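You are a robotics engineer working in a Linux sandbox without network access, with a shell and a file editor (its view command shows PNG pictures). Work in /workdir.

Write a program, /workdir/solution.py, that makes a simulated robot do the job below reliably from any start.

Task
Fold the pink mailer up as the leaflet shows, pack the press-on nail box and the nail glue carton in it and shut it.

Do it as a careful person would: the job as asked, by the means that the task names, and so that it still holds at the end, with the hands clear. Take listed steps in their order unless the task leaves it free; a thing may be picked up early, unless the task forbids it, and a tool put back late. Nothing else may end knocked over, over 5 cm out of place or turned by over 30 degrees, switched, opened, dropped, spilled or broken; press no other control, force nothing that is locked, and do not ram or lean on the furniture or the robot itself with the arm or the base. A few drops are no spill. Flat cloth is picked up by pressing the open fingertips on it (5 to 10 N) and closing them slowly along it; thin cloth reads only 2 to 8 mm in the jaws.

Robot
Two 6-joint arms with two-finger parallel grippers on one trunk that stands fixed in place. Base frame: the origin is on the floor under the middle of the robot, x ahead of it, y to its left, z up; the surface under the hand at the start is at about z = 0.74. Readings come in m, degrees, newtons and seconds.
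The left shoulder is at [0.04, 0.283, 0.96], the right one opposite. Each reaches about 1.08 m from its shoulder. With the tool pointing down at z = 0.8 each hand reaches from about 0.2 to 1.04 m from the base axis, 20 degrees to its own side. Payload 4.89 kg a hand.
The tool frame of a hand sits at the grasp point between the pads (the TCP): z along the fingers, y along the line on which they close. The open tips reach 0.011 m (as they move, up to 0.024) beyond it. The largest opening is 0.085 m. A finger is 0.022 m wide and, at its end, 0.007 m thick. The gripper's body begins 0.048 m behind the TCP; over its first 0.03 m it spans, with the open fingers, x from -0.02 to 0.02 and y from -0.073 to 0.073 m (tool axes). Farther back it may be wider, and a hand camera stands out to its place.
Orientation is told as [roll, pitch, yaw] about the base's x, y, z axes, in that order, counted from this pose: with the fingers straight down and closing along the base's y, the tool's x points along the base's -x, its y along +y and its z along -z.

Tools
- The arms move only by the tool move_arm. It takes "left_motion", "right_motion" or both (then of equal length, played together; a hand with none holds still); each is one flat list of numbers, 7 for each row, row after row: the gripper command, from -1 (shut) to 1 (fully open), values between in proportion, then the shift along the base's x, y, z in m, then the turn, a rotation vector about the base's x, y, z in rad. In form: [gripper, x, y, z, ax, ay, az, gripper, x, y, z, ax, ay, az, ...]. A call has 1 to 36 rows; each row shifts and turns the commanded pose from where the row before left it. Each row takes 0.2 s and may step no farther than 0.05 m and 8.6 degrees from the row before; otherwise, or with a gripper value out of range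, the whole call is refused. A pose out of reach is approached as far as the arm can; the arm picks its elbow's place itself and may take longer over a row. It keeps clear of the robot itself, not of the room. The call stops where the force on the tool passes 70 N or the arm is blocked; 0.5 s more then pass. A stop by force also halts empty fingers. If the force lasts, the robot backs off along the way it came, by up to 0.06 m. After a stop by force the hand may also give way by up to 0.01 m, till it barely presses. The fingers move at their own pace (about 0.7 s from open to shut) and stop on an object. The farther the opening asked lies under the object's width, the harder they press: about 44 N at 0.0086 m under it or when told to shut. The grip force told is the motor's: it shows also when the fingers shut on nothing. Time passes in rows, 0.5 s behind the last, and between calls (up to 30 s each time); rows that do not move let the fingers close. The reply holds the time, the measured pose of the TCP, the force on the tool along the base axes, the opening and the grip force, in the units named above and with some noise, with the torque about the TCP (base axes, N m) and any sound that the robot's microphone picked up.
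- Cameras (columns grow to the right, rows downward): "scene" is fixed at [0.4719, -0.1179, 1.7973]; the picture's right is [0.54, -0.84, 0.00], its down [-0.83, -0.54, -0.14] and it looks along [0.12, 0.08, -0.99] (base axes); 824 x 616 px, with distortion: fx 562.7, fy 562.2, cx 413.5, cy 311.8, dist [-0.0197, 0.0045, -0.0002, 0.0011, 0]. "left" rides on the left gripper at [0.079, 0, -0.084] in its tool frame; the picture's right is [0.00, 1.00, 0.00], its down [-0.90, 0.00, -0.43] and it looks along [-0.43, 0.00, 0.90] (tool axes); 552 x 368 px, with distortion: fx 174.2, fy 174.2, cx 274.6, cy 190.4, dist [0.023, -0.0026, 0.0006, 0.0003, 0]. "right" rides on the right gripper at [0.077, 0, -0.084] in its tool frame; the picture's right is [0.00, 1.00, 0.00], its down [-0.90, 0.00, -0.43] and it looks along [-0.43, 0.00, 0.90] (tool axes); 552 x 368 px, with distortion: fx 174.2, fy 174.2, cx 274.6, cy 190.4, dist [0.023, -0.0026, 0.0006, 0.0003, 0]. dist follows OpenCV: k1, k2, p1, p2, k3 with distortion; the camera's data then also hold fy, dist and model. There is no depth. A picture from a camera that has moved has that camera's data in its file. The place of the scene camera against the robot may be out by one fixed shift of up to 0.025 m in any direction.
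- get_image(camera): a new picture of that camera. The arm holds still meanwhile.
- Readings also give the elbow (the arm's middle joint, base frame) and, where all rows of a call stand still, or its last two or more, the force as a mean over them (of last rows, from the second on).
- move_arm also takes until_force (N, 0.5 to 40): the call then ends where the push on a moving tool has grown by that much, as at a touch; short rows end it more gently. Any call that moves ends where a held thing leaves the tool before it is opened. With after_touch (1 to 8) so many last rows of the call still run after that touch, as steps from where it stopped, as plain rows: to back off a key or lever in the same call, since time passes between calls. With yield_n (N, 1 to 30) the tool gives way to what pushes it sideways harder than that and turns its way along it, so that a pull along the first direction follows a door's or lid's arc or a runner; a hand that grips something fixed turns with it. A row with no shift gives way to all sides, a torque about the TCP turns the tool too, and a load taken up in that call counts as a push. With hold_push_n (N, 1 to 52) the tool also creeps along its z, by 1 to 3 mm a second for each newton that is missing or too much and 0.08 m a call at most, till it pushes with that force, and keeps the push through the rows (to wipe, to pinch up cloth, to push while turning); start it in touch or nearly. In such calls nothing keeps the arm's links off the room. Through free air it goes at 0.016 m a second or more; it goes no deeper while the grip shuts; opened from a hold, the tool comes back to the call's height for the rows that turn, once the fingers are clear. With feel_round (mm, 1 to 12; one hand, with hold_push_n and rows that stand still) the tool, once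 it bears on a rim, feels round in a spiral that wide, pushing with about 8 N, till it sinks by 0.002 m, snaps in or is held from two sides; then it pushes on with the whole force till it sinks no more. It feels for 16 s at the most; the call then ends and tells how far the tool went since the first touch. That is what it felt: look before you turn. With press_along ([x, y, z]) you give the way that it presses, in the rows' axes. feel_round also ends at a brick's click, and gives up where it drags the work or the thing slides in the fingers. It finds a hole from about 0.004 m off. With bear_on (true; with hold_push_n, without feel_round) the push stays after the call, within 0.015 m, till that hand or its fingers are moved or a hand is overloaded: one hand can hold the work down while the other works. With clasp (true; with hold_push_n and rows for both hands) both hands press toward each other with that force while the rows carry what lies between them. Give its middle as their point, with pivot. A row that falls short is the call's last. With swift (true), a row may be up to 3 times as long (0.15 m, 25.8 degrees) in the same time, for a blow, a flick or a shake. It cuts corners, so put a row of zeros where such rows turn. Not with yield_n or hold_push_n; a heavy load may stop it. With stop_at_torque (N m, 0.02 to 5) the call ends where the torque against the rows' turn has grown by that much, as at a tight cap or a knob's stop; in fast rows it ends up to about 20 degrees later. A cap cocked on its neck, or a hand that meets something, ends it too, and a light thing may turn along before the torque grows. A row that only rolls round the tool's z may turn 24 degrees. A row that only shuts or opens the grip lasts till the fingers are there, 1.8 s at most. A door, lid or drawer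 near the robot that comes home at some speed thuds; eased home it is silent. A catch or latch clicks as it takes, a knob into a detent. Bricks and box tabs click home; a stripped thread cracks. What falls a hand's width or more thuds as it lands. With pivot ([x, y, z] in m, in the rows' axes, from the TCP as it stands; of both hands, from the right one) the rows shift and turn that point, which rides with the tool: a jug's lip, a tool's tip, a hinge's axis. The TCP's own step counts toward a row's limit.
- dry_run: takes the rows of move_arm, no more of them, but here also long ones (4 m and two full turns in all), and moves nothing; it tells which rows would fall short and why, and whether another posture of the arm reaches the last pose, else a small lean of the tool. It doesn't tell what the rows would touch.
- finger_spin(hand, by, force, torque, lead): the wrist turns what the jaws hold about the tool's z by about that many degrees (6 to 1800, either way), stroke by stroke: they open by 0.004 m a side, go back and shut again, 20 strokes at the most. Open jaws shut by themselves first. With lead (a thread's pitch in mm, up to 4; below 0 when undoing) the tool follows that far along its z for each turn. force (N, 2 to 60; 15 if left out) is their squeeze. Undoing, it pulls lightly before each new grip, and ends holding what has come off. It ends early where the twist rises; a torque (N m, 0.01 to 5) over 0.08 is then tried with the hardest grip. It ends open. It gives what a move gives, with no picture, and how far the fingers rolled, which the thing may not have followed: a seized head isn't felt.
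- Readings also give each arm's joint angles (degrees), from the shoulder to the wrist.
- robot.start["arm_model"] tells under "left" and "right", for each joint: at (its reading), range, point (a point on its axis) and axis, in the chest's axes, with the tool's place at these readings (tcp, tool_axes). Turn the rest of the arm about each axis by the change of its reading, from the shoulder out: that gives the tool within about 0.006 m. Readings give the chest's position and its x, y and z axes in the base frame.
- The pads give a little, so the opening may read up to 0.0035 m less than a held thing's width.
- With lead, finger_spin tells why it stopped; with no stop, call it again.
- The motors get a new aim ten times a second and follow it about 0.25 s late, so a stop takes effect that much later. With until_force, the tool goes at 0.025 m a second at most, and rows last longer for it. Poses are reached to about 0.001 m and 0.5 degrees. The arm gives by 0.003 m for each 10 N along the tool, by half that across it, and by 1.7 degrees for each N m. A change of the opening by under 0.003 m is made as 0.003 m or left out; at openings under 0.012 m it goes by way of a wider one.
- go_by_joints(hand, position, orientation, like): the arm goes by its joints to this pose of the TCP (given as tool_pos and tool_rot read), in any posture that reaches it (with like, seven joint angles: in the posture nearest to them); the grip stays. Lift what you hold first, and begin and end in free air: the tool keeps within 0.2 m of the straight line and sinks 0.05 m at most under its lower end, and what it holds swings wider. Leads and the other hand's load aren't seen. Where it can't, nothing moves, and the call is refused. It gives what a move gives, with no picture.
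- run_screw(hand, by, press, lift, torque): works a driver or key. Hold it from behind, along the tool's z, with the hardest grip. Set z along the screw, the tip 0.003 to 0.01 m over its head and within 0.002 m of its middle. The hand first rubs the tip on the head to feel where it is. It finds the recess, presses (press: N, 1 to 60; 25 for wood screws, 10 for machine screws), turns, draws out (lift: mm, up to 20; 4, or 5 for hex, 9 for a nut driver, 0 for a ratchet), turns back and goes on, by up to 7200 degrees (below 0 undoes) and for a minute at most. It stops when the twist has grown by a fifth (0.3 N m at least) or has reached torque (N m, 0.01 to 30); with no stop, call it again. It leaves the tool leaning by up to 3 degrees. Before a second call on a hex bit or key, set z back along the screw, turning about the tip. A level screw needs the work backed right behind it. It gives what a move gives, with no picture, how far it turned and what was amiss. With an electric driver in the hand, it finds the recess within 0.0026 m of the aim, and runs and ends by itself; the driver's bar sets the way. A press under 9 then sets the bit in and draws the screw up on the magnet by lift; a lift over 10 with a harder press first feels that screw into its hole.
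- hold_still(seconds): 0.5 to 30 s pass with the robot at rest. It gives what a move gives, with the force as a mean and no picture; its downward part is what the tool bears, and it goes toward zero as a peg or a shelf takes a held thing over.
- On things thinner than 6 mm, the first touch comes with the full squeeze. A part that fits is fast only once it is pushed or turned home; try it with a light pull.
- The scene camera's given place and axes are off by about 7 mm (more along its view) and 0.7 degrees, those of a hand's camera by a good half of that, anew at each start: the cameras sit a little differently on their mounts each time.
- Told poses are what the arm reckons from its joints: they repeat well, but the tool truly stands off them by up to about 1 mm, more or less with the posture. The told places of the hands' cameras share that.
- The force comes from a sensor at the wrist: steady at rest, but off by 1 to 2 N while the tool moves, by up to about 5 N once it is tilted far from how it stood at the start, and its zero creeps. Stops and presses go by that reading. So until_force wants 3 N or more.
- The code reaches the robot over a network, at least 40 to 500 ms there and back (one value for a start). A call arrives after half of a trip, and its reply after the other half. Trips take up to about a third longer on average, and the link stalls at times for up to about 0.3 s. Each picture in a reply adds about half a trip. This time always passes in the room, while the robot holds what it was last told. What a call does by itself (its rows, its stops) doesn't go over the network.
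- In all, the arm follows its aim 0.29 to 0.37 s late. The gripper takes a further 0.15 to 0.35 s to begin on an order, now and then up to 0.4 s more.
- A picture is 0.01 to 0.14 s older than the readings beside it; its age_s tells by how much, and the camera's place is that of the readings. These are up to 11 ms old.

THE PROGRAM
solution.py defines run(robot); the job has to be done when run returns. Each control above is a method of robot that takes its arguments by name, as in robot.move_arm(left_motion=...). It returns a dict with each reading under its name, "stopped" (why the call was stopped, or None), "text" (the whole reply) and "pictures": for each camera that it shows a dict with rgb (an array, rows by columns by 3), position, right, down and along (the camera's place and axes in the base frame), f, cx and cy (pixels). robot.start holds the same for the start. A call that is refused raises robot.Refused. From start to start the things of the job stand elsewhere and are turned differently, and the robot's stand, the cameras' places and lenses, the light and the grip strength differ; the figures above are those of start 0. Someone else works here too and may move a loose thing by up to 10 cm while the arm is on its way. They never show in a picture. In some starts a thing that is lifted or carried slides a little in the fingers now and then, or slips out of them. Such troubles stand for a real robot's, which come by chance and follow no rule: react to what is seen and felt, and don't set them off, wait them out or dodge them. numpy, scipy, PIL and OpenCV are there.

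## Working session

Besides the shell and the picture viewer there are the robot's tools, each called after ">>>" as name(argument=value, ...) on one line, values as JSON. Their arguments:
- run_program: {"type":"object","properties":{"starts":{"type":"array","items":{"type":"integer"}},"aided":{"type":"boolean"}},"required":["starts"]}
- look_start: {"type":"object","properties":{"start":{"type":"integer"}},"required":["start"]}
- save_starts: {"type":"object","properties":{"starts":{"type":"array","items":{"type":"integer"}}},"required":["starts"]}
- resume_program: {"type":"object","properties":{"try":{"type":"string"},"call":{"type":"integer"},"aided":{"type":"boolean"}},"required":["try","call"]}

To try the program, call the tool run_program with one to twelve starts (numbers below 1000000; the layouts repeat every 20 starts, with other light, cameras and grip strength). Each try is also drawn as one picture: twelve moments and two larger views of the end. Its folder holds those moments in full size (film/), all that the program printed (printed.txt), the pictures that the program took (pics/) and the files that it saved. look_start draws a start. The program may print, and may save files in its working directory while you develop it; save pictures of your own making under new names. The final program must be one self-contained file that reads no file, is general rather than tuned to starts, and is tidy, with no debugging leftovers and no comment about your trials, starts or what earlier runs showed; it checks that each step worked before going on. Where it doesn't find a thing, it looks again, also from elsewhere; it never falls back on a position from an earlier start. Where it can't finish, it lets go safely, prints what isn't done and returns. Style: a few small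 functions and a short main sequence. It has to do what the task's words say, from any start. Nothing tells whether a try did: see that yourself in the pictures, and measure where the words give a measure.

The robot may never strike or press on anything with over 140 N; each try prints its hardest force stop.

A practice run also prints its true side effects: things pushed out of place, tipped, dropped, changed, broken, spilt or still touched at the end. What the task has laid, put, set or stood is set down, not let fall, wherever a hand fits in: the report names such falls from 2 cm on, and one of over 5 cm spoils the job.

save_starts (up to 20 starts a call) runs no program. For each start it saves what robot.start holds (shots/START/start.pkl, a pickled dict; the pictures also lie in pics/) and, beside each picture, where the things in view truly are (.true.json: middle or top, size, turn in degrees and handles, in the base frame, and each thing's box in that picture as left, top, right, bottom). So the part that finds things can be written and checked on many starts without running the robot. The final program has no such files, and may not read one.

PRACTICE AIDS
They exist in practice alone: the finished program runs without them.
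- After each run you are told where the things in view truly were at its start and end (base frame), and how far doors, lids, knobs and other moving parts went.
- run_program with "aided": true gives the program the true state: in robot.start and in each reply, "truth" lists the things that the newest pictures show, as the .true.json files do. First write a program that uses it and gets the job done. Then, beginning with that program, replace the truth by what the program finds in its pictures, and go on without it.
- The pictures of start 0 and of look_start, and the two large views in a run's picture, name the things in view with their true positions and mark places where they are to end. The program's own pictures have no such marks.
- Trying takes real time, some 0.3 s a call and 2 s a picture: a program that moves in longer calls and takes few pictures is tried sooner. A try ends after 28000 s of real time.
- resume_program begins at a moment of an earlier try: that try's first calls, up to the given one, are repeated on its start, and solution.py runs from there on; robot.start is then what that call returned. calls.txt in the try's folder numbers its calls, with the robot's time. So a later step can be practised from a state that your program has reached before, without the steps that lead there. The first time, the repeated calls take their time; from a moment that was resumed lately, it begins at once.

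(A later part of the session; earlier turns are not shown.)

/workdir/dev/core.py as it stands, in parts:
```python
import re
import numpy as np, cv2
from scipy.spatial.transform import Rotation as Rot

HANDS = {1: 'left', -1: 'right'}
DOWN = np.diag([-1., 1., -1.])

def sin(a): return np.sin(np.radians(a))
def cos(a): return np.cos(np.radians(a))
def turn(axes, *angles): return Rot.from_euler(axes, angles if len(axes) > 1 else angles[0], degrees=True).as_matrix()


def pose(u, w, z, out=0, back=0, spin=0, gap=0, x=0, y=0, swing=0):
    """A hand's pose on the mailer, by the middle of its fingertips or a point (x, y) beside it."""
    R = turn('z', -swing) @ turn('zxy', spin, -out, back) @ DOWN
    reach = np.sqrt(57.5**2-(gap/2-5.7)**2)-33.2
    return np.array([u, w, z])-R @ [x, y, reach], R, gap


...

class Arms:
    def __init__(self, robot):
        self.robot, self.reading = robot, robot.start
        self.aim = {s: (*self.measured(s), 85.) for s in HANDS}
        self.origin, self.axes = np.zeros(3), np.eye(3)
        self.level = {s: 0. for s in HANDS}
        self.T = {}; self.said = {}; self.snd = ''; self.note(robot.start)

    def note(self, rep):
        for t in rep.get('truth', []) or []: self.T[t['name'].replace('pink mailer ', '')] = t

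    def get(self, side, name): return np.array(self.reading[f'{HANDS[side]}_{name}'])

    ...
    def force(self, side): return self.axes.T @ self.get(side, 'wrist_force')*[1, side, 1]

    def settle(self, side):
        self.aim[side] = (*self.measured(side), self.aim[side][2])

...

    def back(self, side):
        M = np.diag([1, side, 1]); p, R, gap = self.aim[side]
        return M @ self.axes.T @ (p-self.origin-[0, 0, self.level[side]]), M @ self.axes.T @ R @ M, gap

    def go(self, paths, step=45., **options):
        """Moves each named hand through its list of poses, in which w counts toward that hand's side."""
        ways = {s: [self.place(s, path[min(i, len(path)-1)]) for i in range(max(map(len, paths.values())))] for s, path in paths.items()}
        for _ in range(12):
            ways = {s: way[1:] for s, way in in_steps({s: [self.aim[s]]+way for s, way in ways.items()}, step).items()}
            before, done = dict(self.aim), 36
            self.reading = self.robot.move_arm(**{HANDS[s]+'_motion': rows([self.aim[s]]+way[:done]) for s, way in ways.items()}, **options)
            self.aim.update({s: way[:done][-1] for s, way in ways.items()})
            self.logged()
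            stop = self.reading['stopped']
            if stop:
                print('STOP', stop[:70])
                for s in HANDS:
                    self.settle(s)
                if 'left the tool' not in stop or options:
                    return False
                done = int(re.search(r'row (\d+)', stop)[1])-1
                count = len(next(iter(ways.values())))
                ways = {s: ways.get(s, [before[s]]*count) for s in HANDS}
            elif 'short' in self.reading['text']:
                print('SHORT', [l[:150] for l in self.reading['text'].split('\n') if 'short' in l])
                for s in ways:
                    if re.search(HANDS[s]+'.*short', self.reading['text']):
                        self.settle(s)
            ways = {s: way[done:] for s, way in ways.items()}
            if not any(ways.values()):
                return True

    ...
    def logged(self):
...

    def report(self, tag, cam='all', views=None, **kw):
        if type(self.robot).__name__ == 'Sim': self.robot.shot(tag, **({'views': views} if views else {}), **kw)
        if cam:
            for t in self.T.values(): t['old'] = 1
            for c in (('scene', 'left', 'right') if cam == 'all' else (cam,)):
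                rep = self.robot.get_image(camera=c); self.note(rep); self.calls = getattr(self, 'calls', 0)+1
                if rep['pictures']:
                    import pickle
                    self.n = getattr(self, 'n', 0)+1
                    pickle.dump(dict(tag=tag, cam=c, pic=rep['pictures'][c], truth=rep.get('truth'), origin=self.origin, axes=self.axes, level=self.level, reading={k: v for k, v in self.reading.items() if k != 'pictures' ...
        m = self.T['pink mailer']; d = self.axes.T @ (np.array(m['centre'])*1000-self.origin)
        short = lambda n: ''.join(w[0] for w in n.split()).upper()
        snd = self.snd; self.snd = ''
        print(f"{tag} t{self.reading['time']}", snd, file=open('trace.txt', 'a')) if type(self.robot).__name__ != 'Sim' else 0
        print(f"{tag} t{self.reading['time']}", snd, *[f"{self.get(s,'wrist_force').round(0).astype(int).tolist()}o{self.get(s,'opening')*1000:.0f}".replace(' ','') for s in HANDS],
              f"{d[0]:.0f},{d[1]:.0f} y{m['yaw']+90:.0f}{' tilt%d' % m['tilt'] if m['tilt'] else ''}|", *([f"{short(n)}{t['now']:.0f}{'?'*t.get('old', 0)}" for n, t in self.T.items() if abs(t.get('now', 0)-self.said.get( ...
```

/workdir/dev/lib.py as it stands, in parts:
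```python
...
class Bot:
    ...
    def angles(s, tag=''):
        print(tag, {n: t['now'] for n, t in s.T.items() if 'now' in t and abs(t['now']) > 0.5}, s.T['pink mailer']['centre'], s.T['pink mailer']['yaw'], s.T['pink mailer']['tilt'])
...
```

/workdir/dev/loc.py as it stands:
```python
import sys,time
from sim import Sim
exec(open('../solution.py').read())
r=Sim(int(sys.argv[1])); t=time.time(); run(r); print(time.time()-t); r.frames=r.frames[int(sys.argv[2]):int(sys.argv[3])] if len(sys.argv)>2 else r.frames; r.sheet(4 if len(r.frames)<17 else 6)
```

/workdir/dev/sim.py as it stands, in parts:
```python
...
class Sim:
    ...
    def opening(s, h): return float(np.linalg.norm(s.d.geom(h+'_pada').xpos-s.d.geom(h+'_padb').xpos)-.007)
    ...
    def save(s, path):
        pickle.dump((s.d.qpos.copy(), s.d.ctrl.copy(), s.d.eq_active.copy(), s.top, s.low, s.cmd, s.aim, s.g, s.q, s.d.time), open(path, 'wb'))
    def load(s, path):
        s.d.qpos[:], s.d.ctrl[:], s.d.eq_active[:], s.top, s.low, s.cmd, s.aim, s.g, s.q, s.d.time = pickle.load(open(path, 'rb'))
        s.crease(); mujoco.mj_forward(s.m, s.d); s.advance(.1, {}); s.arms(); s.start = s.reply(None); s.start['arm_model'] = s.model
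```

```bash
cd /workdir; t(){ sed 's/\] e\[/]e[/g; s/ | /|/g' runs/029_start$1/trace.txt | awk "/$2/{f=1} f{print} /$3/{if(f&&n++>=$4)exit}" | cut -c1-170; }; echo 7; t 7 take_front ^Btop 0; echo 11;  t 11 take_front ^tip 0; echo 0; t 0 roll_side:320 roll_side:323 1; t 0 ^free ^side 0; python3 - <<'E'
import pickle,glob
from PIL import Image
import numpy as np
def L(s,pat): return pickle.load(open(sorted(glob.glob(f'runs/029_start{s}/log*{pat}*.pkl'))[-1],'rb'))
ims=[L(7,'tip'),L(11,'tip'),L(0,'side'),L(7,'side')]
ims=[p['pic']['rgb'] for p in ims]
fs=sorted(glob.glob('runs/029_start7/pics/*.png')); print([f.split('/')[-1] for f in fs[18:30]])
W=Image.new('RGB',(1656,736))
ims+=[np.array(Image.open(f).convert('RGB').resize((552,368))) for f in (sorted(glob.glob('runs/029_start7/film/*'))[3],sorted(glob.glob('runs/029_start4/film/*'))[3])]
for i,im in enumerate(ims): W.paste(Image.fromarray((255*(im/255)**.7).astype(np.uint8)),(i%3*552,i//3*368))
W.save('view/a.png')
for s in (0,4,7,9,11,18):
    for f in glob.glob(f'runs/029_start{s}/log*.pkl'):
        t=[t for t in pickle.load(open(f,'rb'))['truth'] if t['name']=='leaflet']
        if t: print(s,t[0]['centre'],t[0]['yaw']); break
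E
```

```text
7
23 take_front:223 t43.1|F[-1,0,5]e[1,0,2]/1 o3.3|F[0,0,0]e[-1,1,0]/0 o0.0
24 carry:231 t44.1|F[-1,0,2]e[1,0,1]/0 o2.9|F[0,0,0]e[-1,1,0]/0 o0.0
25 carry:233 t45.7|F[-1,-1,6]e[0,0,3]/1 o3.3|F[0,0,0]e[0,1,0]/0 o0.0
carry t45.7 
27 raise_back:241 t49.1|F[-2,0,0]e[0,0,-1]/0 o3.3|F[0,0,0]e[0,1,0]/0 o0.0
28 raise_back:242 t50.5|F[-2,0,0]e[0,-1,-1]/0 o3.3|F[1,1,0]e[-1,1,0]/0 o0.0
tip t50.5 
30 raise_back:244 t52.2|F[-7,6,18]e[-2,0,7]/2 o4.0|F[1,1,0]e[-1,1,0]/0 o0.0
31 leave_front:227 t54.8|F[-3,0,-2]e[0,0,-1]/0 o29.9|F[1,0,1]e[-1,1,0]/0 o0.0
32 raise_back:247 t57.9|F[-3,-1,-1]e[0,0,0]/0 o85.1|F[0,0,0]e[-1,1,0]/0 o0.0
33 pin:153 t59.5|F[-3,0,-1]e[-1,0,0]/0 o85.1|F[1,1,0]e[0,1,0]/0 o0.0
34 pin:160 t61.5|F[-3,3,22]e[0,0,9]/0 o85.6|F[1,1,0]e[-1,1,0]/0 o0.0
35 pin:160 t62.6|F[-3,4,30]e[0,0,12]/1 o85.6|F[1,0,0]e[-1,1,1]/0 o0.0
pin t62.6 
37 raise_back:249 t68.2|F[-3,5,28]e[0,0,11]/2 o86.9|F[8,-2,10]e[1,0,4]/1 o0.0
Btop t68.2 
11
36 take_front:223 t66.7|F[0,-1,0]e[0,0,-1]/0 o0.0|F[2,-1,4]e[1,0,2]/0 o2.8
37 carry:231 t67.6|F[0,0,-1]e[0,0,-1]/0 o0.0|F[2,-1,0]e[1,0,0]/0 o2.8
38 carry:233 t69.7|F[0,0,0]e[0,0,0]/0 o0.0|F[-1,-3,4]e[0,0,2]/0 o2.8
carry t69.7 
40 raise_back:241 t74.2|F[-1,0,-1]e[1,0,-1]/0 o0.0|F[0,-1,0]e[0,0,1]/0 o2.8
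41 raise_back:242 t75.5|F[0,0,-1]e[1,0,-1]/0 o0.0|F[0,-1,0]e[1,0,1]/0 o3.2
tip t75.5 
0
117 roll_side:320 t241.2|F[0,-5,7]e[-1,-3,4]/0 o22.1|F[0,1,8]e[-1,0,3]/0 o20.1|1,-2 y1 t0 LWT99 LIW59 RFE81 RBE83 FW91 BW88
120 roll_side:321 t243.3|F[-1,2,8]e[-1,-1,5]/1 o20.8|F[0,0,7]e[-1,0,3]/0 o20.1|1,-2 y1 t0 LWT97 LIW64 LOW89
123 roll_side:323 t245.9|F[-2,2,13]e[-1,0,6]/1 o15.5|F[-1,-1,7]e[-1,0,3]/0 o20.1|1,-3 y1 t0 LWT76 LIW94
126 roll_side:323 t248.5|F[-1,3,8]e[-1,0,5]/0 o9.2|F[-1,0,8]e[-1,0,3]/0 o20.1|1,-3 y1 t0 LWT71 LIW110 LOW90
free t267.5 
157 rolls:446 t271.3|F[-1,0,0]e[-1,-1,1]/0 o30.0|F[0,2,0]e[-1,0,0]/0 o0.0
158 take_front:223 t277.0|F[-1,0,2]e[-1,-1,2]/0 o2.6|F[-1,1,0]e[-1,0,-1]/0 o0.0
159 raise_side:283 t278.4|F[-1,-1,-1]e[-1,-1,1]/0 o2.6|F[0,1,0]e[-1,-1,0]/0 o0.0
160 raise_side:284 t279.8|F[-2,16,2]e[-1,4,1]/2 o3.3|F[2,-18,2]e[0,-6,1]/1 o0.0
161 raise_side:285 t281.0|F[-5,30,30]e[0,7,13]/1 o3.3|F[2,-18,3]e[0,-6,2]/1 o0.0
162 raise_side:286 t286.0|F[-3,10,26]e[1,0,13]/0 o2.6|F[-1,1,0]e[-1,0,0]/0 o0.0
side t286.0 
['105_left.png', '106_right.png', '108_left.png', '109_right.png', '112_left.png', '113_right.png', '115_left.png', '116_right.png', '118_left.png', '119_right.png', '122_left.png', '123_right.png']
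4 [0.916, -0.081, 0.873] -95.0
7 [0.824, -0.068, 0.873] -76.0
9 [0.921, -0.145, 0.873] -98.0
11 [0.813, 0.123, 0.873] -97.0
18 [0.866, -0.196, 0.873] -98.0
```

View /workdir/view/a.png

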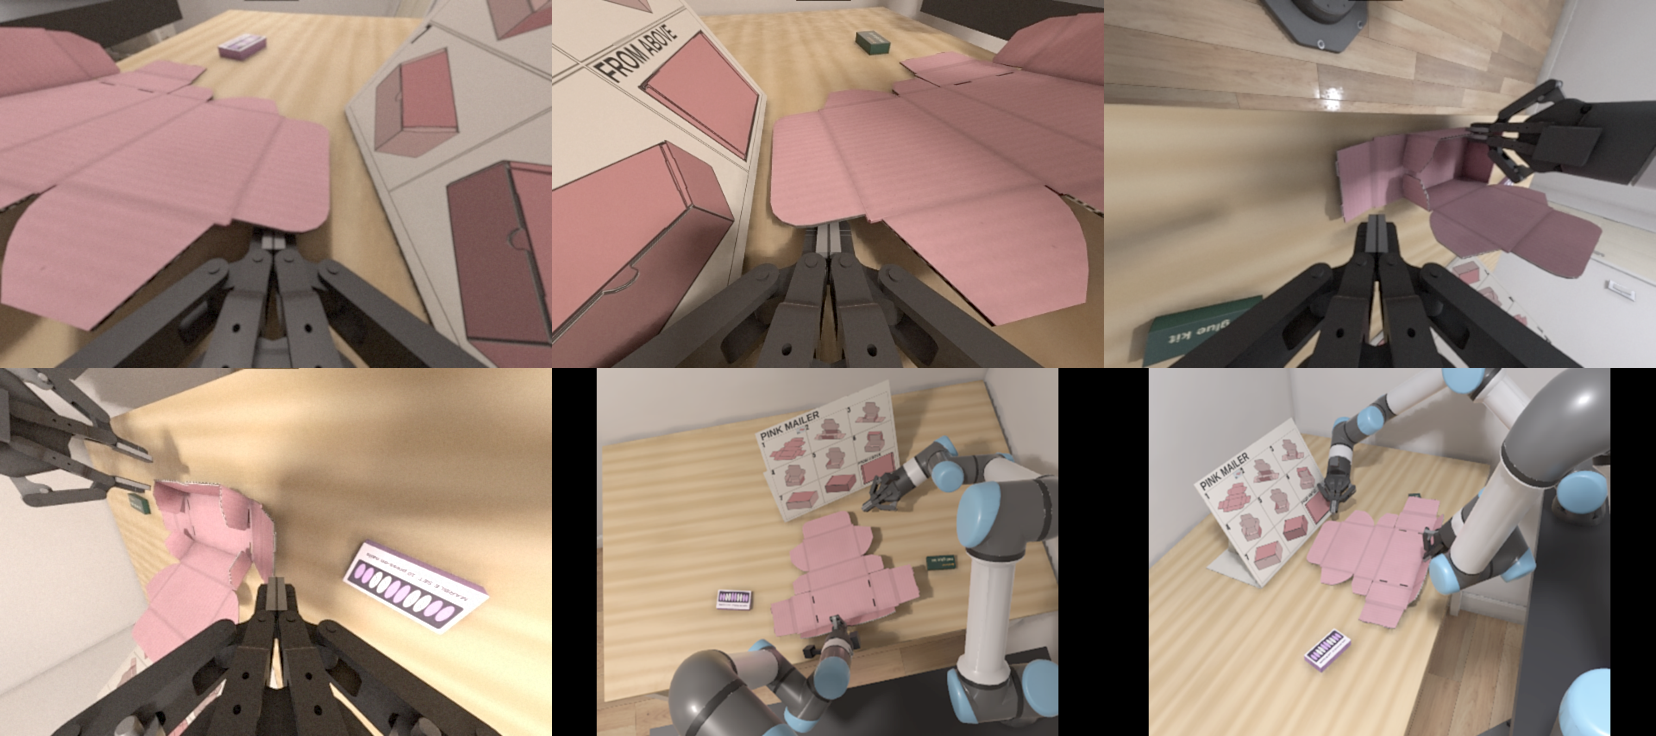

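```bash
cd /workdir; python3 - <<'E'
import glob
from PIL import Image
import numpy as np
fs=[f'runs/029_start7/pics/0{n}_{c}.png' for n,c in ((81,'left'),(84,'left'),(85,'right'))]
import os
print([f.split('/')[-1] for f in sorted(glob.glob('runs/029_start7/pics/*.png'))][:22])
al=sorted(glob.glob('runs/029_start7/pics/*.png'))[17:21]
fs=al+sorted(glob.glob('runs/029_start7/film/*'))[8:10]
W=Image.new('RGB',(1656,736))
for i,f in enumerate(fs): W.paste(Image.open(f).convert('RGB').resize((552,368)),(i%3*552,i//3*368))
W.save('view/a.png'); print(fs)
E
grep -n -A8 "raise_side" runs/029_start7/trace.txt | head -9 | cut -c1-150
```

```text
['000_left.png', '000_right.png', '000_scene.png', '028_left.png', '033_left.png', '037_right.png', '046_right.png', '049_right.png', '055_scene.png', '056_left.png', '057_right.png', '064_right.png', '076_scene.png', '077_left.png', '078_right.png', '085_right.png', '095_left.png', '102_left.png', '105_left.png', '106_right.png', '108_left.png', '109_right.png']
['runs/029_start7/pics/102_left.png', 'runs/029_start7/pics/105_left.png', 'runs/029_start7/pics/106_right.png', 'runs/029_start7/pics/108_left.png', 'runs/029_start7/film/08_135s.png', 'runs/029_start7/film/09_155s.png']
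71:74 raise_side:283 t148.7 | F[0,3,2] e[1,0,0]/0 o0.0 | F[0,1,-1] e[0,0,-1]/0 o2.9
72:75 raise_side:284 t150.0 | F[0,5,3] e[1,0,1]/0 o0.0 | F[-1,-1,-1] e[-1,0,-1]/0 o2.9
73:76 raise_side:285 t151.2 | F[0,3,2] e[0,0,0]/0 o0.0 | F[0,0,1] e[0,0,-1]/0 o2.9
74:77 raise_side:286 t155.2 | F[0,2,2] e[0,0,1]/0 o0.0 | F[0,1,0] e[0,0,-1]/0 o2.9
75-78 leave_front:227 t157.9 | F[0,2,2] e[0,0,1]/0 o0.0 | F[0,0,-1] e[-1,0,-1]/0 o29.9
76-side t157.9 
77-80 hold_ears:293 t173.6 | F[0,2,2] e[0,0,1]/0 o0.0 | F[-2,-1,15] e[1,1,5]/1 o20.9 | 0,0 y1 t0 RBE78 RFE84 RWT1 FW91 BW88 L-4 LIW1 LWT1 LLW1
78-83 roll_side:317 t180.1 | F[0,1,2] e[0,0,1]/0 o0.0 | F[-2,-1,14] e[0,1,4]/1 o20.9 | 0,0 y1 t0 LFE81 LBE80 LOW12
79-86 roll_side:318 t183.7 | F[0,3,3] e[0,-1,0]/0 o74.4 | F[-2,-1,14] e[0,1,4]/1 o20.9 | 0,0 y1 t0 L-5
```

View /workdir/view/a.png

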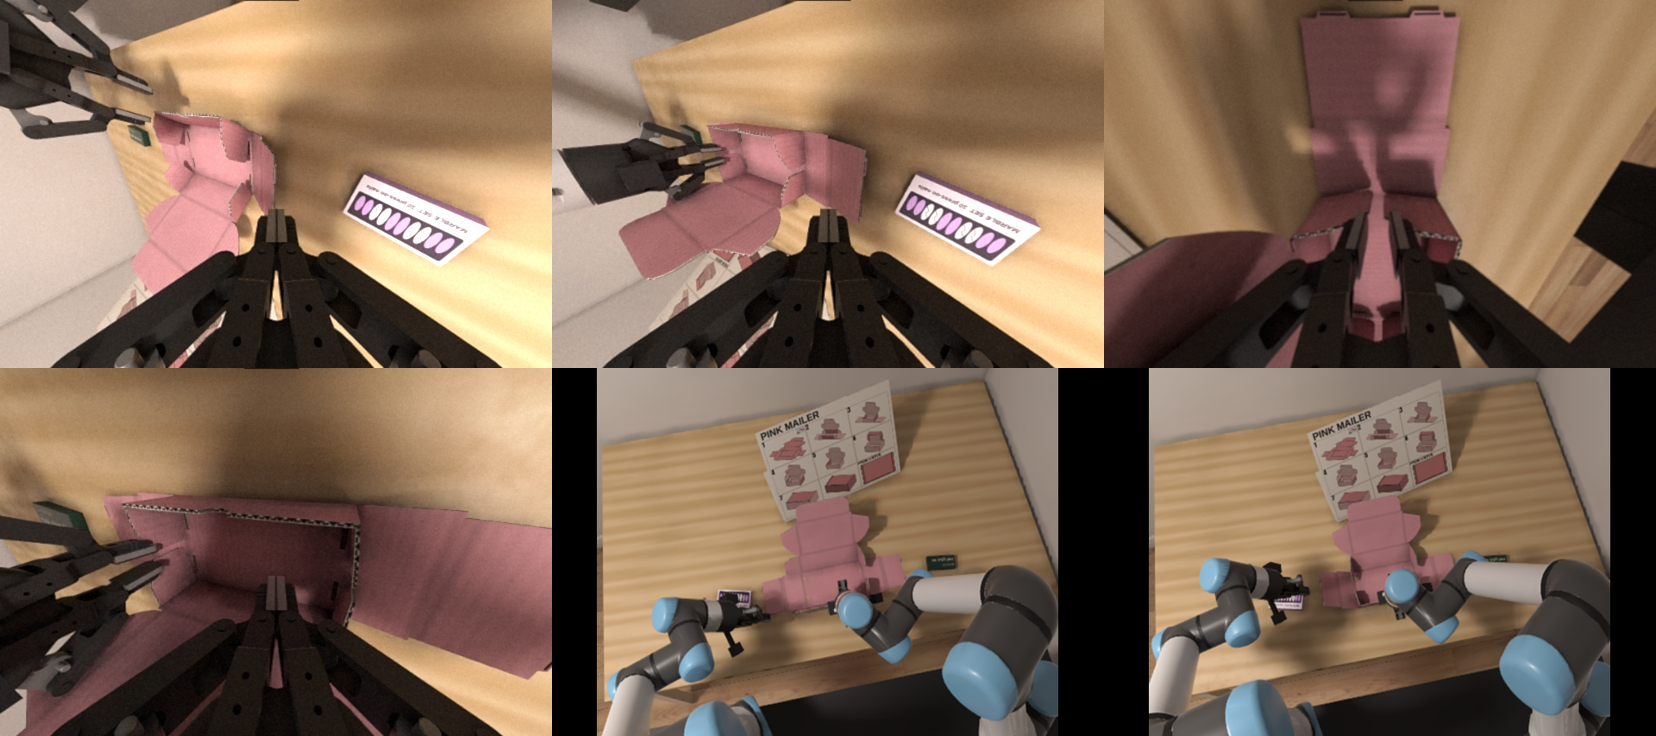

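```bash
cd /workdir
cd dev; cp steps.py steps_old2.py; cat > steps2.py <<'E'


VIEW = pose(-40, 110, 235, out=20, back=-15, spin=-45, gap=85)


def beside(point, normal, clear=0, **lean):
    """Pose of the shut fingers when their tip touches the card at this point of its middle plane."""
    half = abs(np.array(normal) @ pose(0, 0, 0, **lean)[1][:, :2]) @ [11, 7]
    return pose(*np.add(point, np.multiply(normal, 1.5+clear+half)), **lean)


def raised(p, height, along=0):
    return p[0]+[0, 0, height]-along*p[1][:, 2], p[1], p[2]


def gripping(p, *gaps):
    return [(*p[:2], gap) for gap in gaps]


def on_floor(u, w, **lean):
    return beside((u, w, 1.5), (0, 0, 1), **lean)


def pin(a, side, p, force=32):
    """Comes down at this pose and presses with about this force."""
    a.go({side: [raised(p, 12, 15)]+[raised(p, 3)]*3})
    free, depth = a.force(side)[2], 0
    for _ in range(4):
        missing = force-(a.force(side)[2]-free)
        if missing < 4:
            break
        depth += 0.3*missing
        a.go({side: [raised(p, -depth)]*2}, step=3)


def unpin(p):
    return [raised(p, 3), raised(p, 15), raised(p, 25, 15)]


def front_edge(angle, depth, lower=0):
    r = 58.5-depth
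    return pose(-54-r*cos(angle)-1.5*sin(angle), 24, max(0, r*sin(angle)-lower), x=-11)


def lift_front(a, side, angles, lower):
    """Presses a fingertip against the front wall's edge and lifts it; tells whether the edge came along."""
    start = front_edge(0, -9)
    a.go({side: [raised(start, 4)]*4})
    free, depth = a.force(side), 0
    a.go({side: [raised(start, z) for z in (2, 0, -1.5, -2.5, -2.5, -2.5, -2.5)]})
    a.level[side] += 0.38*(a.force(side)-free)[2]-2.7
    a.go({side: [start]})
    push = lambda: (free-a.force(side))[0]
    log = []
    while push() < 13 and depth < 18:
        depth += np.clip((15-push())/2, 2, 5)
        a.go({side: [front_edge(0, depth)]*3}, step=6)
    for angle in angles:
        a.go({side: [front_edge(angle, depth, lower)]*3})
        log.append(round(push()))
        if push() < 3:
            break
    print('lift', round(a.level[side], 1), round(depth), *log)
    a.go({side: [front_edge(angle/2, depth, lower), front_edge(angle/2-3, depth/2, lower), front_edge(angle/2-3, -10, lower)]})
    return angle


def raise_front(a):
    def behind(angle, r=57):
        lean = min(25, angle/4)
        under = 12*np.array([sin(lean), -cos(lean)] if angle < 90-lean else [cos(angle), -sin(angle)])
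        u, z = under+[-54-r*cos(angle)-1.5*sin(angle), 1.5+r*sin(angle)-1.5*cos(angle)]
        return pose(u, 24, max(z, 2), back=-lean, x=-11)
    side, hold = -1 if a.axes[1, 0] > 0 else 1, on_floor(3, -24, back=30, gap=85)
    a.go({side: [pose(-130, 90, 120), pose(-130, 50, 50)], -side: [pose(20, 60, 150, back=15, gap=85), raised(hold, 40, 30)]})
    pin(a, -side, hold, 40)
    if a.angle['front'] < 15:
        lift_front(a, side, (2, 4, 7, 11, 14, 17, 20), 0)
        any(lift_front(a, side, (7, 10, 14, 18, 22, 27, 32, 38, 45, 52), 4) > 40 for _ in range(3))
    a.go({side: [pose(-123, 24, 3, x=-11)]+[behind(t) for t in (12, 18, 25, 33, 42, 52, 63, 75, 88, 100, 106, 106)]})
    a.go({side: [behind(80), behind(55, 60), behind(35, 75), pose(-130, 80, 110)], -side: [a.held(-side)]*2+unpin(hold)[:2]})
    a.go({-side: [raised(hold, 80, 30), pose(10, 90, 170, gap=85)]})
    return {'front': 49}


def on_front(angle, r=25, gap=0, roll=0, pivot=190, lift=0):
    """Pose in which the jaws hold the front wall at this angle; roll tips the mailer about this hand's side."""
    p, R, gap = pose(-54-r*cos(angle), 14, 1.5+r*sin(angle), back=angle-90, spin=-90, gap=gap)
    tip, pivot = turn('x', -roll), np.array([0, pivot, 0])
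    return pivot+tip @ (p-pivot)+[0, -300*(1-cos(roll)), lift], tip @ R, gap


def check_front(a, side):
    if not 1.2 < a.opening(side) < 7:
        raise Setback('the front wall is not in the jaws')


def take_front(a, side, angle):
    a.go({side: [on_front(angle, r, 46) for r in (115, 68, 25, 25)]+[on_front(angle, gap=g) for g in (28, 10, 0, 0, 0, 0, 0)]})
    check_front(a, side)


def leave_front(a, side, angle):
    a.go({side: [on_front(angle)]+[on_front(angle, gap=30)]*4+[on_front(angle, 100, 30)]})


def carry(a, side, x, yaw):
    """Takes the mailer by its front wall and slides it to this distance, midway between the two goods."""
    angle = max(58, a.angle['front'])
    take_front(a, side, angle)
    a.go({side: [on_front(angle, lift=2)]})
    a.set_frame(x, a.home[1], yaw)
    a.go({side: [on_front(angle, lift=2), on_front(angle)]}, step=20)
    check_front(a, side)
    return angle


def centre(a):
    side = 1 if a.origin[1] < 0 else -1
    leave_front(a, side, carry(a, side, a.home[0], 0)-6)
    return {}


def raise_back(a):
    def hook(angle, r=196, w=76, depth=22, out=58, back=0, swing=0):
        return raised(beside((54+r*cos(angle), w, 1.5+r*sin(angle)), (sin(angle), 0, -cos(angle)), out=out, back=back, spin=90, swing=swing), 0, -depth)
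    def low(away, z=12):
        return pose(247+away/4, 54+away, z, out=58, spin=90, swing=15)
    side = 1 if a.origin[1] > 0 else -1
    a.go({side: [pose(60, 220, 190, out=20, gap=40)]})
    carry(a, -side, a.home[2], 25*side)
    a.go({-side: [on_front(58, roll=7, lift=4), on_front(58, roll=14, lift=8)], side: [pose(170, 220, 120, out=30, spin=45), low(60, 60)]})
    check_front(a, -side)
    a.go({side: [low(40), low(0), low(0)]}, step=25)
    a.note('tip', side)
    a.go({-side: [on_front(51+r/2, roll=r, lift=2) for r in (10, 6, 3, 0)]})
    leave_front(a, -side, 51)
    a.angle.update(back=7, lid=5)
    look(a, 'hooked', [-side])
    hold = on_floor(-22, 14, back=-40, gap=85)
    a.go({-side: [pose(-75, 14, 105, back=-32, gap=85), raised(hold, 12, 60)]})
    pin(a, -side, hold)
    a.go({side: [hook(t, swing=max(0, 25-t)) for t in (12, 16, 21, 27, 34, 42)]
                + [hook(50, 198, out=54), hook(58, 201, 76, 22, 47, 2), hook(67, 206, 75, 21, 38, 5), hook(76, 212, 69, 19, 28, 8), hook(85, 215, 58, 18, 18, 11), hook(94, 216, 50, 16, 10, 14)]
                + [hook(t, 201, 48, 0, 10, 14) for t in (104, 112, 120, 127, 134, 134, 134)]})
    a.go({side: [hook(t, 203, 48, 0, 10, 14) for t in (122, 108, 96, 85, 75, 65)]+[hook(55, 215, 48, 0, 10, 14), pose(160, 170, 240, spin=45)]})
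    a.go({-side: unpin(hold)+[raised(hold, 12, 70)], side: [pose(40, 190, 230, out=20)]})
    return {'back': 60, 'lid': 1}


def bend_front(a):
    def at(angle, r=45):
        return beside((-54-r*cos(angle), 25, 1.5+r*sin(angle)), (-sin(angle), 0, -cos(angle)), back=-36)
    side, hold = 1 if a.origin[1] < 0 else -1, on_floor(28, 25, back=5, gap=85)
    a.go({side: [pose(-140, 170, 130, back=-20)], -side: [pose(-20, 30, 130, back=-15, gap=85), pose(-10, 20, 80, back=-10, gap=85), raised(hold, 40)]})
    pin(a, -side, hold)
    a.go({side: [pose(-135, 25, 40, back=-36)]+[at(t) for t in (35, 47, 60, 75, 90, 105, 120, 130, 133, 133, 133)]})
    a.go({side: [at(110, 47), at(80, 50), at(50, 55), pose(-125, 100, 70, back=-20), pose(-100, 170, 150, out=15)]}, step=30)
    a.go({-side: unpin(hold)+[pose(-10, 20, 100, gap=85)]})
    return {'front': 67}


def fold_ears(a, side):
    def at(angle, clear=0):
        inward = np.array([-end*sin(wall), 0, cos(wall)])
        hinge = np.array([end*(54+13*cos(wall)), 90, 1.5+13*sin(wall)])
        return beside(hinge+35*(sin(angle)*inward+[0, cos(angle), 0]), -cos(angle)*inward+[0, sin(angle), 0], clear, out=45, back=-14*min(angle/90, 1)*(end > 0))
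    a.go({side: [pose(-70, 190, 140, out=35)]})
    take_front(a, -side, 70)
    a.go({-side: [on_front(80)]})
    for end, name, wall in ((-1, 'front ear', 80), (1, 'back ear', a.angle['back'])):
        if a.angle[name, side] < 60:
            u = end*(84+22*cos(wall))
            a.go({side: [pose(u, 175, 60, out=45), pose(u, 127, 15, out=45)]+[at(t) for t in (*range(0, 166, 20), 166, 166, 140, 115)]+[at(90, 8), pose(0, 160, 70, out=45)]}, step=30)
    leave_front(a, -side, 70)
    a.go({side: [pose(-30, 190, 150, out=35)]})
    return {('front ear', side): 81, ('back ear', side): 79, 'back': min(a.angle['back'], 53)}


def inner_wall(outer, fold, along):
    """Point on the inner wall's face, and the face's normal, as (w, z)."""
    way = lambda angle: np.array([cos(angle), sin(angle)])
    return [93.2, 1.5]+59.2*way(outer)+6.7*way(outer+fold/2)+along*way(outer+fold)+1.5*way(outer+fold-90), way(outer+fold-90)


def under_side(outer, fold=0, clear=0):
    """Pose in which the shut fingers push the side flap."""
    point, normal = inner_wall(outer, fold, min(44, 38+fold/5))
    return beside((-4, *point), (0, *normal), clear-1.5+max(0, 40-outer-fold)/3, out=np.interp(fold, (30, 100), (50, 20)))


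def round_side(fold, outer=90, extra=1):
    """Pose in which the jaws stand round the outer and the inner wall."""
    inside, outside = inner_wall(outer, fold, 50-fold/15)[0], np.array([93.2+20.5*cos(outer)+1.5*sin(outer), 1.5+20.5*sin(outer)])
    (w, z), (dw, dz) = (inside+outside)/2, outside-inside
    return pose(0, w, z, out=np.degrees(np.arctan2(-dz, dw)), gap=np.hypot(dw, dz)+extra)


def on_ears(wall, dz):
    """Pose in which the two fingers press on the two ears and so bring front and back wall to this angle."""
    u, z = 54+45.3*cos(wall)-41*sin(wall), 3+45.3*sin(wall)+41*cos(wall)
    return pose(0, 94, z+dz, spin=-90, gap=min(85, 2*u-7+(90-wall)/8))


def get_under_side(a, side, wall, pivot):
    """Tips the mailer by its front wall, so that the other hand can get under the side flap."""
    a.go({-side: [on_front(wall, roll=3400/(pivot+210), pivot=pivot, lift=12)], side: [pose(-4, 250, 60, out=50)]})
    check_front(a, -side)
    a.go({side: [pose(-4, w, 10, out=50) for w in (236, 200, 200)]}, step=25)
    a.go({-side: [on_front(wall, roll=5, pivot=pivot, lift=5), on_front(wall, lift=1), on_front(wall)]})
    if a.force(-side)[2] > 9:
        a.go({-side: gripping(on_front(wall), 14, 14, 14, 14, 0, 0, 0, 0, 0)})
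    check_front(a, -side)


def lock_side(a, side):
    """Squeezes the inner wall upright and drags it down till its tabs click."""
    def at(out=0, gap=0, z=22):
        wide = a.opening(side)
        return gripping(pose(0, 94.7-wide/2, z, out=out, gap=wide), gap)
    a.go({side: at()*4})
    for _ in range(5):
        for out, gap in ((13, 0), (0, 0), (-8, 0), (0, 13)):
            if a.opening(side) < 11.5:
                break
            a.go({side: at(out, gap)*3})
        if a.opening(side) < 11.5:
            a.go({side: at(gap=8)*6})
            a.go({side: at(gap=8, z=6)*3}, step=4)
            if a.clicked:
                break
            a.go({side: at()*3+at(-8)*3+at(13)*3})
    print('lock', _, a.clicked)
    a.go({side: at(gap=30, z=14)*4+at(gap=30, z=100)})


def roll_side(a, side):
    first, flat = not locked(a, -side), a.angle['outer', side] < 25
    outer, fold = a.angle['outer', side], max(0, a.angle['top', side]+a.angle['inner', side])
    wall = 80 if first else 89
    a.go({side: [pose(-20, 240, 150, out=40)]})
    if flat or not first:
        take_front(a, -side, max(70, a.angle['front']))
    if flat:
        get_under_side(a, side, wall, 190 if first else 95)
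        outer, fold = 18, 0
    elif fold < 75:
        a.go({side: [under_side(outer, fold, 30), under_side(outer, fold, 6)]}, step=20)
    if flat and first:
        a.go({side: [under_side(t) for t in (18, 26, 36, 48, 60, 72, 84, 90, 90, 70, 50, 33)]})
        leave_front(a, -side, 70)
        a.angle['outer', side] = outer = 36
        look(a, 'flap', [-side])
    if first:
        a.go({-side: [on_ears(57, 70), on_ears(57, 8)]+[on_ears(t, -2) for t in range(57, 82, 3)]})
    if fold < 75:
        a.go({side: [under_side(t, fold) for t in np.linspace(outer, 90, 7)]}, step=20)
    if first:
        a.go({-side: [on_ears(t, dz) for t, dz in ((84, -2), (87, -2), (90, -2), (90, -5), (90, -7), (90, -7))]})
    a.clicked = False
    if fold < 75:
        def lead(outer, fold, clear=0):
            point, normal = inner_wall(outer, fold, 44)
            return pose(0, *point+clear*normal, out=46, gap=74, y=-37)
        a.go({side: [under_side(90, f) for f in (*np.linspace(fold, 112, 9), 112)]}, step=20)
        a.go({side: [under_side(85, 90), under_side(70, 70), under_side(55, 58), under_side(42, 45, 15)]+[lead(42, 45, 35)]*4}, step=25)
        a.go({side: [lead(*p) for p in ((46, 55), (55, 61), (65, 68), (75, 76), (83, 83))]+[round_side(90, extra=2)]*2}, step=15)
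        fold = 90
    else:
        a.go({side: [raised(round_side(fold, outer, 20), 0, d) for d in (70, 30, 0)]+[round_side(fold, t, 2) for t in np.linspace(outer, 90, 7)]}, step=20)
    a.go({side: [round_side(f) for f in (*np.linspace(fold, 150, 9), 150)]+[pose(0, 84.5, 22, gap=21)]*2})
    lock_side(a, side)
    if first:
        a.go({-side: [raised(on_ears(90, 0), z) for z in (3, 15, 60)]})
    else:
        leave_front(a, -side, 89)
    return {('outer', side): 90, ('top', side): 85, ('inner', side): 95, ('front ear', side): 90, ('back ear', side): 90, 'front': 89, 'back': 88}


def locked(a, side):
    return a.angle['outer', side] > 78 and a.angle['top', side]+a.angle['inner', side] > 160


def lid_angle(a):
    return a.angle['lid']+a.angle['back']-90


def on_lid(lid, r, w, front=0):
    """Point r from the lid's hinge and this far before its middle plane; the lid's angle counts from upright."""
    return np.array([55-r*sin(lid)-front*cos(lid), w, 60.5+r*cos(lid)-front*sin(lid)])


def lean_lid(a):
    def at(lid, clear=0):
        return beside(on_lid(lid, 88, 55), (-cos(lid), 0, -sin(lid)), clear, out=8)
    take_front(a, 1, 89)
    a.go({-1: [pose(-15, 90, 170, out=8), at(0, 22)]+[at(t) for t in (-10, -20, -30, -40, -40, -20)]+[at(-5, 10), pose(-15, 110, 180, out=8)]}, step=25)
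    leave_front(a, 1, 89)
    return {'lid': -11}


def pack(a, side):
    name, width, to, spin, out, drop = GOODS[side]
    u, w, turned = find_good(a, side)
    def at(z, gap):
        return gripping(pose(u, w, z, spin=turned, gap=width), gap)
    def inside(z, gap, shift=0):
        return gripping(pose(to[0]-shift, to[1], 12+drop+z, spin=spin, out=out, gap=width), gap)
    a.go({side: at(100, 80)+at(40, 80)+at(9, 80)*2+at(9, width-4)*6})
    print('grip', a.opening(side))
    a.go({side: at(30, width-4)+at(110, width-4)+[pose(-15, 190, 115, spin=spin, gap=width-4)]+inside(85, width-4, 8)+inside(50, width-4)})
    a.go({side: inside(20, width-4)+inside(0, width-4)*2}, step=8)
    a.go({side: inside(0, width+7)*4+inside(30, width+7)+inside(110, width+7, 15)}, step=25)
    a.packed[side] = True
    return {}


GOODS = {-1: ('nail glue carton', 40, (2, 50), 0, -12, 4), 1: ('press-on nail box', 54, (-2, 24), -90, 0, 12)}


def fold_wing(a, side):
    lid = lid_angle(a)
    def grip(gap, r=91):
        return pose(*on_lid(lid, r, -25), back=-lid, spin=-90, gap=gap)
    def at(angle, s=36, clear=0):
        front = np.array([-cos(lid), 0, -sin(lid)])
        return beside(on_lid(lid, 60, 82+s*cos(angle), s*sin(angle)), -cos(angle)*front+[0, sin(angle), 0], clear, out=62, back=-lid, swing=np.interp(angle, (0, 120), (6, -16)))
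    ready = pose(40, 215, 150, out=50)
    a.go({-side: [pose(20, 90, 260, spin=-70, gap=50), grip(50, 185)], side: [pose(-10, 200, 200, out=35), ready]})
    a.go({-side: [grip(50, 120)]+[grip(g) for g in (40, 20, 0, 0, 0, 0, 0)], side: [ready]*2+[raised(at(0, clear=12), 0, 40)]*6})
    a.go({side: [at(0, clear=12)]+[at(t) for t in range(0, 180, 15)]+[at(177, 38, -3)]*3}, step=25)
    a.go({side: [at(160), at(135), at(110), at(90, clear=10), pose(0, 190, 160, out=40)]}, step=30)
    a.go({-side: [grip(30)]*4+[grip(30, 185), pose(20, 90, 260, spin=-70, gap=30)]})
    return {('wing', side): 92}


def fold_tuck(a, side):
    def at(lid, tuck, gap=0):
        return pose(*on_lid(lid, 104.6+16*cos(tuck), 20, 16*sin(tuck)), out=28, back=-lid-tuck, spin=-90, gap=gap)
    lid, tuck = lid_angle(a), a.angle['tuck']
    a.go({side: [pose(20, 130, 260, out=25, spin=-70, gap=60), raised(at(lid, tuck, 60), 0, 70)]+[at(lid, tuck, g) for g in (60, 40, 20, 0, 0, 0, 0, 0)]})
    a.go({side: [at(min(lid, 70-t), t) for t in (*np.linspace(tuck, 110, 14), 110)]})
    a.go({side: [at(-40+60*k, 110-61*k) for k in (*np.linspace(0, 1, 13), 1)]})
    a.go({side: [at(10, 54)]+[at(3, 57, g) for g in (0, 26, 26, 26, 26)]+[raised(at(3, 57, 26), 0, 60)]})


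def close_lid(a, side):
    def corner(lid, tuck):
        rear = on_lid(lid, 80, -40, -1.5)
        front = on_lid(lid, 104.6+31*cos(tuck)+1.5*sin(tuck), -40, 31*sin(tuck)-1.5*cos(tuck))
        du, _, dz = rear-front
        return pose(*(rear+front)/2, back=-np.degrees(np.arctan2(dz, du)), spin=-90, gap=np.hypot(du, dz))
    def top(lid, gap, lean=0, r=80):
        return pose(*on_lid(lid, r, -40, -1.5), back=lean, spin=-90, gap=gap, y=gap/2)
    lid = min(lid_angle(a), 24)
    a.go({side: [pose(-10, 20, 255, spin=-90, back=15, gap=85), raised(top(lid-5, 85, 30), 0, 45), top(lid-5, 85, 30)]})
    a.go({side: [top(24, g, 30) for g in (85, 70, 58)]+[corner(*t) for t in ((24, 60), (24, 63), (30, 71), (36, 80), (42, 89), (48, 98), (53, 106), (57, 110), (61, 110))]}, step=12)
    a.note('enter', side)
    a.go({side: [corner(65, 109), corner(69, 106), corner(69, 106)]+[top(71, 48, -8)]+[top(t, 48) for t in (74, 82, 88, 88)]}, step=12)
    a.note('down', side)
    a.go({side: [top(88, g, r=82) for g in (58, 68, 78, 85, 85, 85)]+[top(t, 85, r=82) for t in (90, 92, 94, 96, 96)]}, step=12)
    a.go({side: [top(88, 85), raised(top(88, 85), 70), pose(-40, 90, 190, gap=85, spin=-60)]})


def shut(a):
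    side = -1 if a.origin[1] < 0 else 1
    hold = beside((-1, 88.7, 61.2), (0, 0, 1), out=78, spin=90, gap=85)
    away = pose(-10, 200, 170, out=35, spin=45, gap=85)
    a.go({-side: [away, raised(hold, 25, 40)]})
    pin(a, -side, hold, 25)
    if a.angle['tuck'] < 40:
        fold_tuck(a, side)
        a.angle.update(tuck=57, lid=3)
        look(a, 'tuck', [side])
    close_lid(a, side)
    a.go({-side: unpin(hold)+[raised(hold, 25, 40), away]})
    return {'lid': 91, 'tuck': 88}


def next_step(a):
    """The first step in the leaflet's order that the mailer still lacks."""
    angle, near = a.angle, 1 if a.origin[1] > 0 else -1
    off = max(np.linalg.norm(a.origin[:2]-a.home[:2])/35, abs(a.axes[1, 0])/0.15)
    steps = [(angle['front'] < 38, raise_front), (angle['back'] < 42, raise_back), (off > 1, centre), (angle['front'] < 59, bend_front)]
    steps += [(min(angle['front ear', s], angle['back ear', s]) < 60, fold_ears, s) for s in (-near, near)]
    steps += [(not locked(a, s), roll_side, s) for s in (near, -near)]
    steps += [(lid_angle(a) > -7 and not any(a.packed.values()), lean_lid)]+[(not a.packed[s], pack, s) for s in (-1, 1)]
    steps += [(angle['wing', s] < 80, fold_wing, s) for s in HANDS]+[(lid_angle(a) < 84, shut)]
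    return next((tuple(step[1:]) for step in steps if step[0]), None)
E
cat > m3.py <<'E'


NAMES = {'front wall': 'front', 'back wall': 'back', 'lid': 'lid', 'tuck flap': 'tuck'}
for s_, h_ in HANDS.items():
    NAMES.update({f'{h_} {n}': (k, s_) for n, k in (('front ear', 'front ear'), ('back ear', 'back ear'), ('outer wall', 'outer'), ('wall top', 'top'), ('inner wall', 'inner'), ('lid wing', 'wing'))})


def from_truth(a):
    m = a.T['pink mailer']
    if not m.get('old'): a.set_frame(m['centre'][0]*1000, m['centre'][1]*1000, m['yaw']+90)
    for n, k in NAMES.items():
        if n in a.T and not a.T[n].get('old'): a.angle[k] = a.T[n]['now']


def look(a, tag, sides=HANDS, view=VIEW):
    axes, a.axes = a.axes, np.eye(3)
    a.go({s: [view] for s in sides})
    a.axes = axes
    a.report(tag, [HANDS[s] for s in sides]); from_truth(a)


def find_good(a, side):
    for _ in range(2):
        t = a.T[GOODS[side][0]]
        u, v, _z = a.axes.T @ (np.array(t['centre'])*1000-a.origin)
        if not _:
            a.go({side: [pose(u+30, side*v, 130, gap=85)]}); a.report('good', [HANDS[side]])
    return u, side*v, (side*(t['yaw']-np.degrees(np.arctan2(a.axes[1, 0], a.axes[0, 0])))+90) % 180-90


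def back_off(a):
    for s in HANDS:
        a.settle(s)
    ways = {s: gripping(a.held(s), *[min(85, a.opening(s)+20)]*4) for s in HANDS}
    a.go({s: way+[raised(way[0], 10, 50), raised(way[0], 90, 60)] for s, way in ways.items()})


def work(a):
    tries = {}
    while (step := next_step(a)) and tries.get(step, 0) < 2:
        tries[step] = tries.get(step, 0)+1
        if type(a.robot).__name__ == 'Sim': a.robot.save(f'/tmp/{step[0].__name__}.pkl'); open('/tmp/home.txt', 'w').write(repr((a.home.tolist(), a.packed)))
        try:
            a.trace = step[0] is roll_side and 0
            a.angle.update(step[0](a, *step[1:]))
        except Setback as e:
            print('setback', e); back_off(a)
        look(a, step[0].__name__)


def run(robot):
    a = Arms(robot); a.angle = {k: 0. for k in NAMES.values()}; a.packed = {1: False, -1: False}
    a.set_frame(500, 0, 0)
    look(a, 'survey', view=pose(40, 190, 270, gap=85))
    look(a, 'calib', view=pose(20, 130, 200, out=15, spin=-135, gap=85))
    look(a, 'flat')
    x, y = a.origin[0], sum(a.T[g[0]]['centre'][1] for g in GOODS.values())*500
    a.home = np.array([np.clip(490, x-65, x+70), y, max(x-30, min(x-10, 400))])
    work(a)
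E
python3 - <<'E'
s=open('core.py').read()
s=s.replace("class Arms:","class Setback(Exception):\n    pass\n\n\nclass Arms:")
s=s.replace("self.note(robot.start)","self.clicked = False; self.learn(robot.start)").replace("def note(self, rep):","def learn(self, rep):").replace("self.note(rep)","self.learn(rep); self.clicked |= 'click' in rep['text']")
s=s.replace("    def back(self, side):","    def set_frame(self, x, y, yaw):\n        self.origin, self.axes = np.array([x, y, 740.]), turn('z', yaw)\n\n    def opening(self, side): return self.get(side, 'opening')*1000\n\n    def held(self, side):")
s=s.replace("""                if 'left the tool' not in stop or options:
                    return False""","""                if 'left the tool' not in stop:
                    raise Setback(stop)""")
s=s.replace("            self.logged()\n","            self.logged(); self.clicked |= 'click' in self.reading['text']\n")
s=s.replace("(('scene', 'left', 'right') if cam == 'all' else (cam,))","cam")
s=s.replace("    def report(self,","    def note(self, tag, side): self.report(tag, [HANDS[side]])\n\n    def report(self,")
s=s.replace("origin=self.origin,","angle=dict(self.angle), origin=self.origin,")
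s=s.replace("""        print(f"{tag} t{self.reading['time']}", snd, file=open('trace.txt', 'a')) if type(self.robot).__name__ != 'Sim' else 0
        print(f"{tag} t{self.reading['time']}", snd,""","""        print(f"{tag} t{self.reading['time']:.0f}", snd,""")
s=s.replace("import re\n","""import re
_print = print
def print(*x, file=None):
    import os
    _print(*x, file=file or (None if os.path.exists('sim.py') else open('trace.txt', 'a')))
""",1)
open('core.py','w').write(s)
E
cat core.py steps2.py m3.py > ../solution.py; (python3 loc.py 17 > /tmp/a17 2>&1 &) ; python3 loc.py 11 2>&1 | cut -c1-150; sleep 5; echo; grep -E "sim|STOP|SHORT|shut|Error|set" /tmp/a17
```

```text
survey t2  [0,0,0]o84 [0,0,0]o84 -79,66 y-46|
calib t6  [0,0,0]o84 [0,0,0]o84 0,0 y-46|
flat t8  [0,0,0]o84 [0,0,0]o84 0,0 y-46|
lift 0.0 7 15 15 15 15 15 15 15
lift 0.0 8 16 15 15 16 16 16 15 15 15 15
raise_front t67  [0,0,0]o84 [0,0,0]o84 1,-0 y-46| FW52
tip t83  [0,0,0]o0 [0,0,0]o4 -1,1 y24 tilt13|
hooked t89  [0,0,0]o0 [0,0,0]o84 1,-3 y23 tilt5|
raise_back t110  [0,0,0]o84 [0,0,0]o84 1,-1 y22| BW63
centre t121  [0,0,0]o84 [0,0,0]o84 1,-0 y0|
bend_front t139  [0,0,0]o84 [0,0,0]o84 0,-0 y0| FW67
fold_ears t162  [0,0,0]o84 [0,0,0]o84 1,0 y0| RFE85 RBE82
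fold_ears t186  [0,0,0]o84 [0,0,0]o84 1,-0 y0| LFE85 LBE81
   [sim 196.2] contact left_fola / press-on nail box 0.4 N
flap t204  [0,0,0]o0 [0,0,0]o84 1,0 y0| LOW40
   [sim 211.2] contact lid / right_cplb 0.5 N
   [sim 225.2] left tabs click
   [sim 225.3] contact right lid wing / right_cplb 0.4 N
lock 0 True
roll_side t236  CLICK [0,0,0]o84 [0,0,0]o84 5,-4 y2| FW88 BW88 LFE90 LBE90 LOW89 LWT90 LIW89
   [sim 262.6] right tabs click
lock 0 True
roll_side t274  CLICK [0,0,0]o84 [0,0,0]o84 1,0 y2| RFE90 RBE90 ROW89 RWT93 RIW86
   [sim 280.4] contact right_knkb / tuck flap 1.1 N
lean_lid t287  [0,0,0]o84 [0,0,0]o84 1,0 y2| L-12
good t289  [0,0,0]o84 [0,0,0]o84 -0,-0 y2|
grip 40.4
pack t307  [0,0,0]o84 [0,0,0]o84 -0,-0 y2|
good t309  [0,0,0]o84 [0,0,0]o84 0,0 y2|
grip 54.199999999999996
pack t324  [0,0,0]o84 [0,0,0]o84 1,0 y2|
fold_wing t341  [0,0,0]o84 [0,0,0]o84 1,-0 y2| LLW94
fold_wing t358  [0,0,0]o84 [0,0,0]o84 1,1 y2| RLW94
   [sim 361.9] right wrist near singular [ -2.  35.   0. 128. 142.  13.  69.]
   [sim 376.9] left arm near trunk
tuck t383  [0,0,0]o84 [0,1,23]o84 0,0 y2| L7 TF55
enter t390  [-6,0,4]o34 [0,1,23]o84 0,0 y2| L64 TF105
down t393  [1,0,2]o47 [0,1,23]o84 0,-0 y2| L89 TF90
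shut t404  [0,0,0]o84 [0,0,0]o84 0,-0 y2| L94 TF85
98.27113795280457

   [sim 208.2] contact lid / right_cplb 1.1 N
   [sim 219.8] contact right lid wing / right_cplb 0.5 N
   [sim 222.0] left tabs click
   [sim 259.4] right tabs click
   [sim 277.2] contact right_knkb / tuck flap 1.1 N
   [sim 361.9] right wrist near singular [ -4.  37.   0. 119. 130.  13.  63.]
shut t404  [0,0,0]o84 [0,0,0]o84 0,-0 y2| L94 TF85
```

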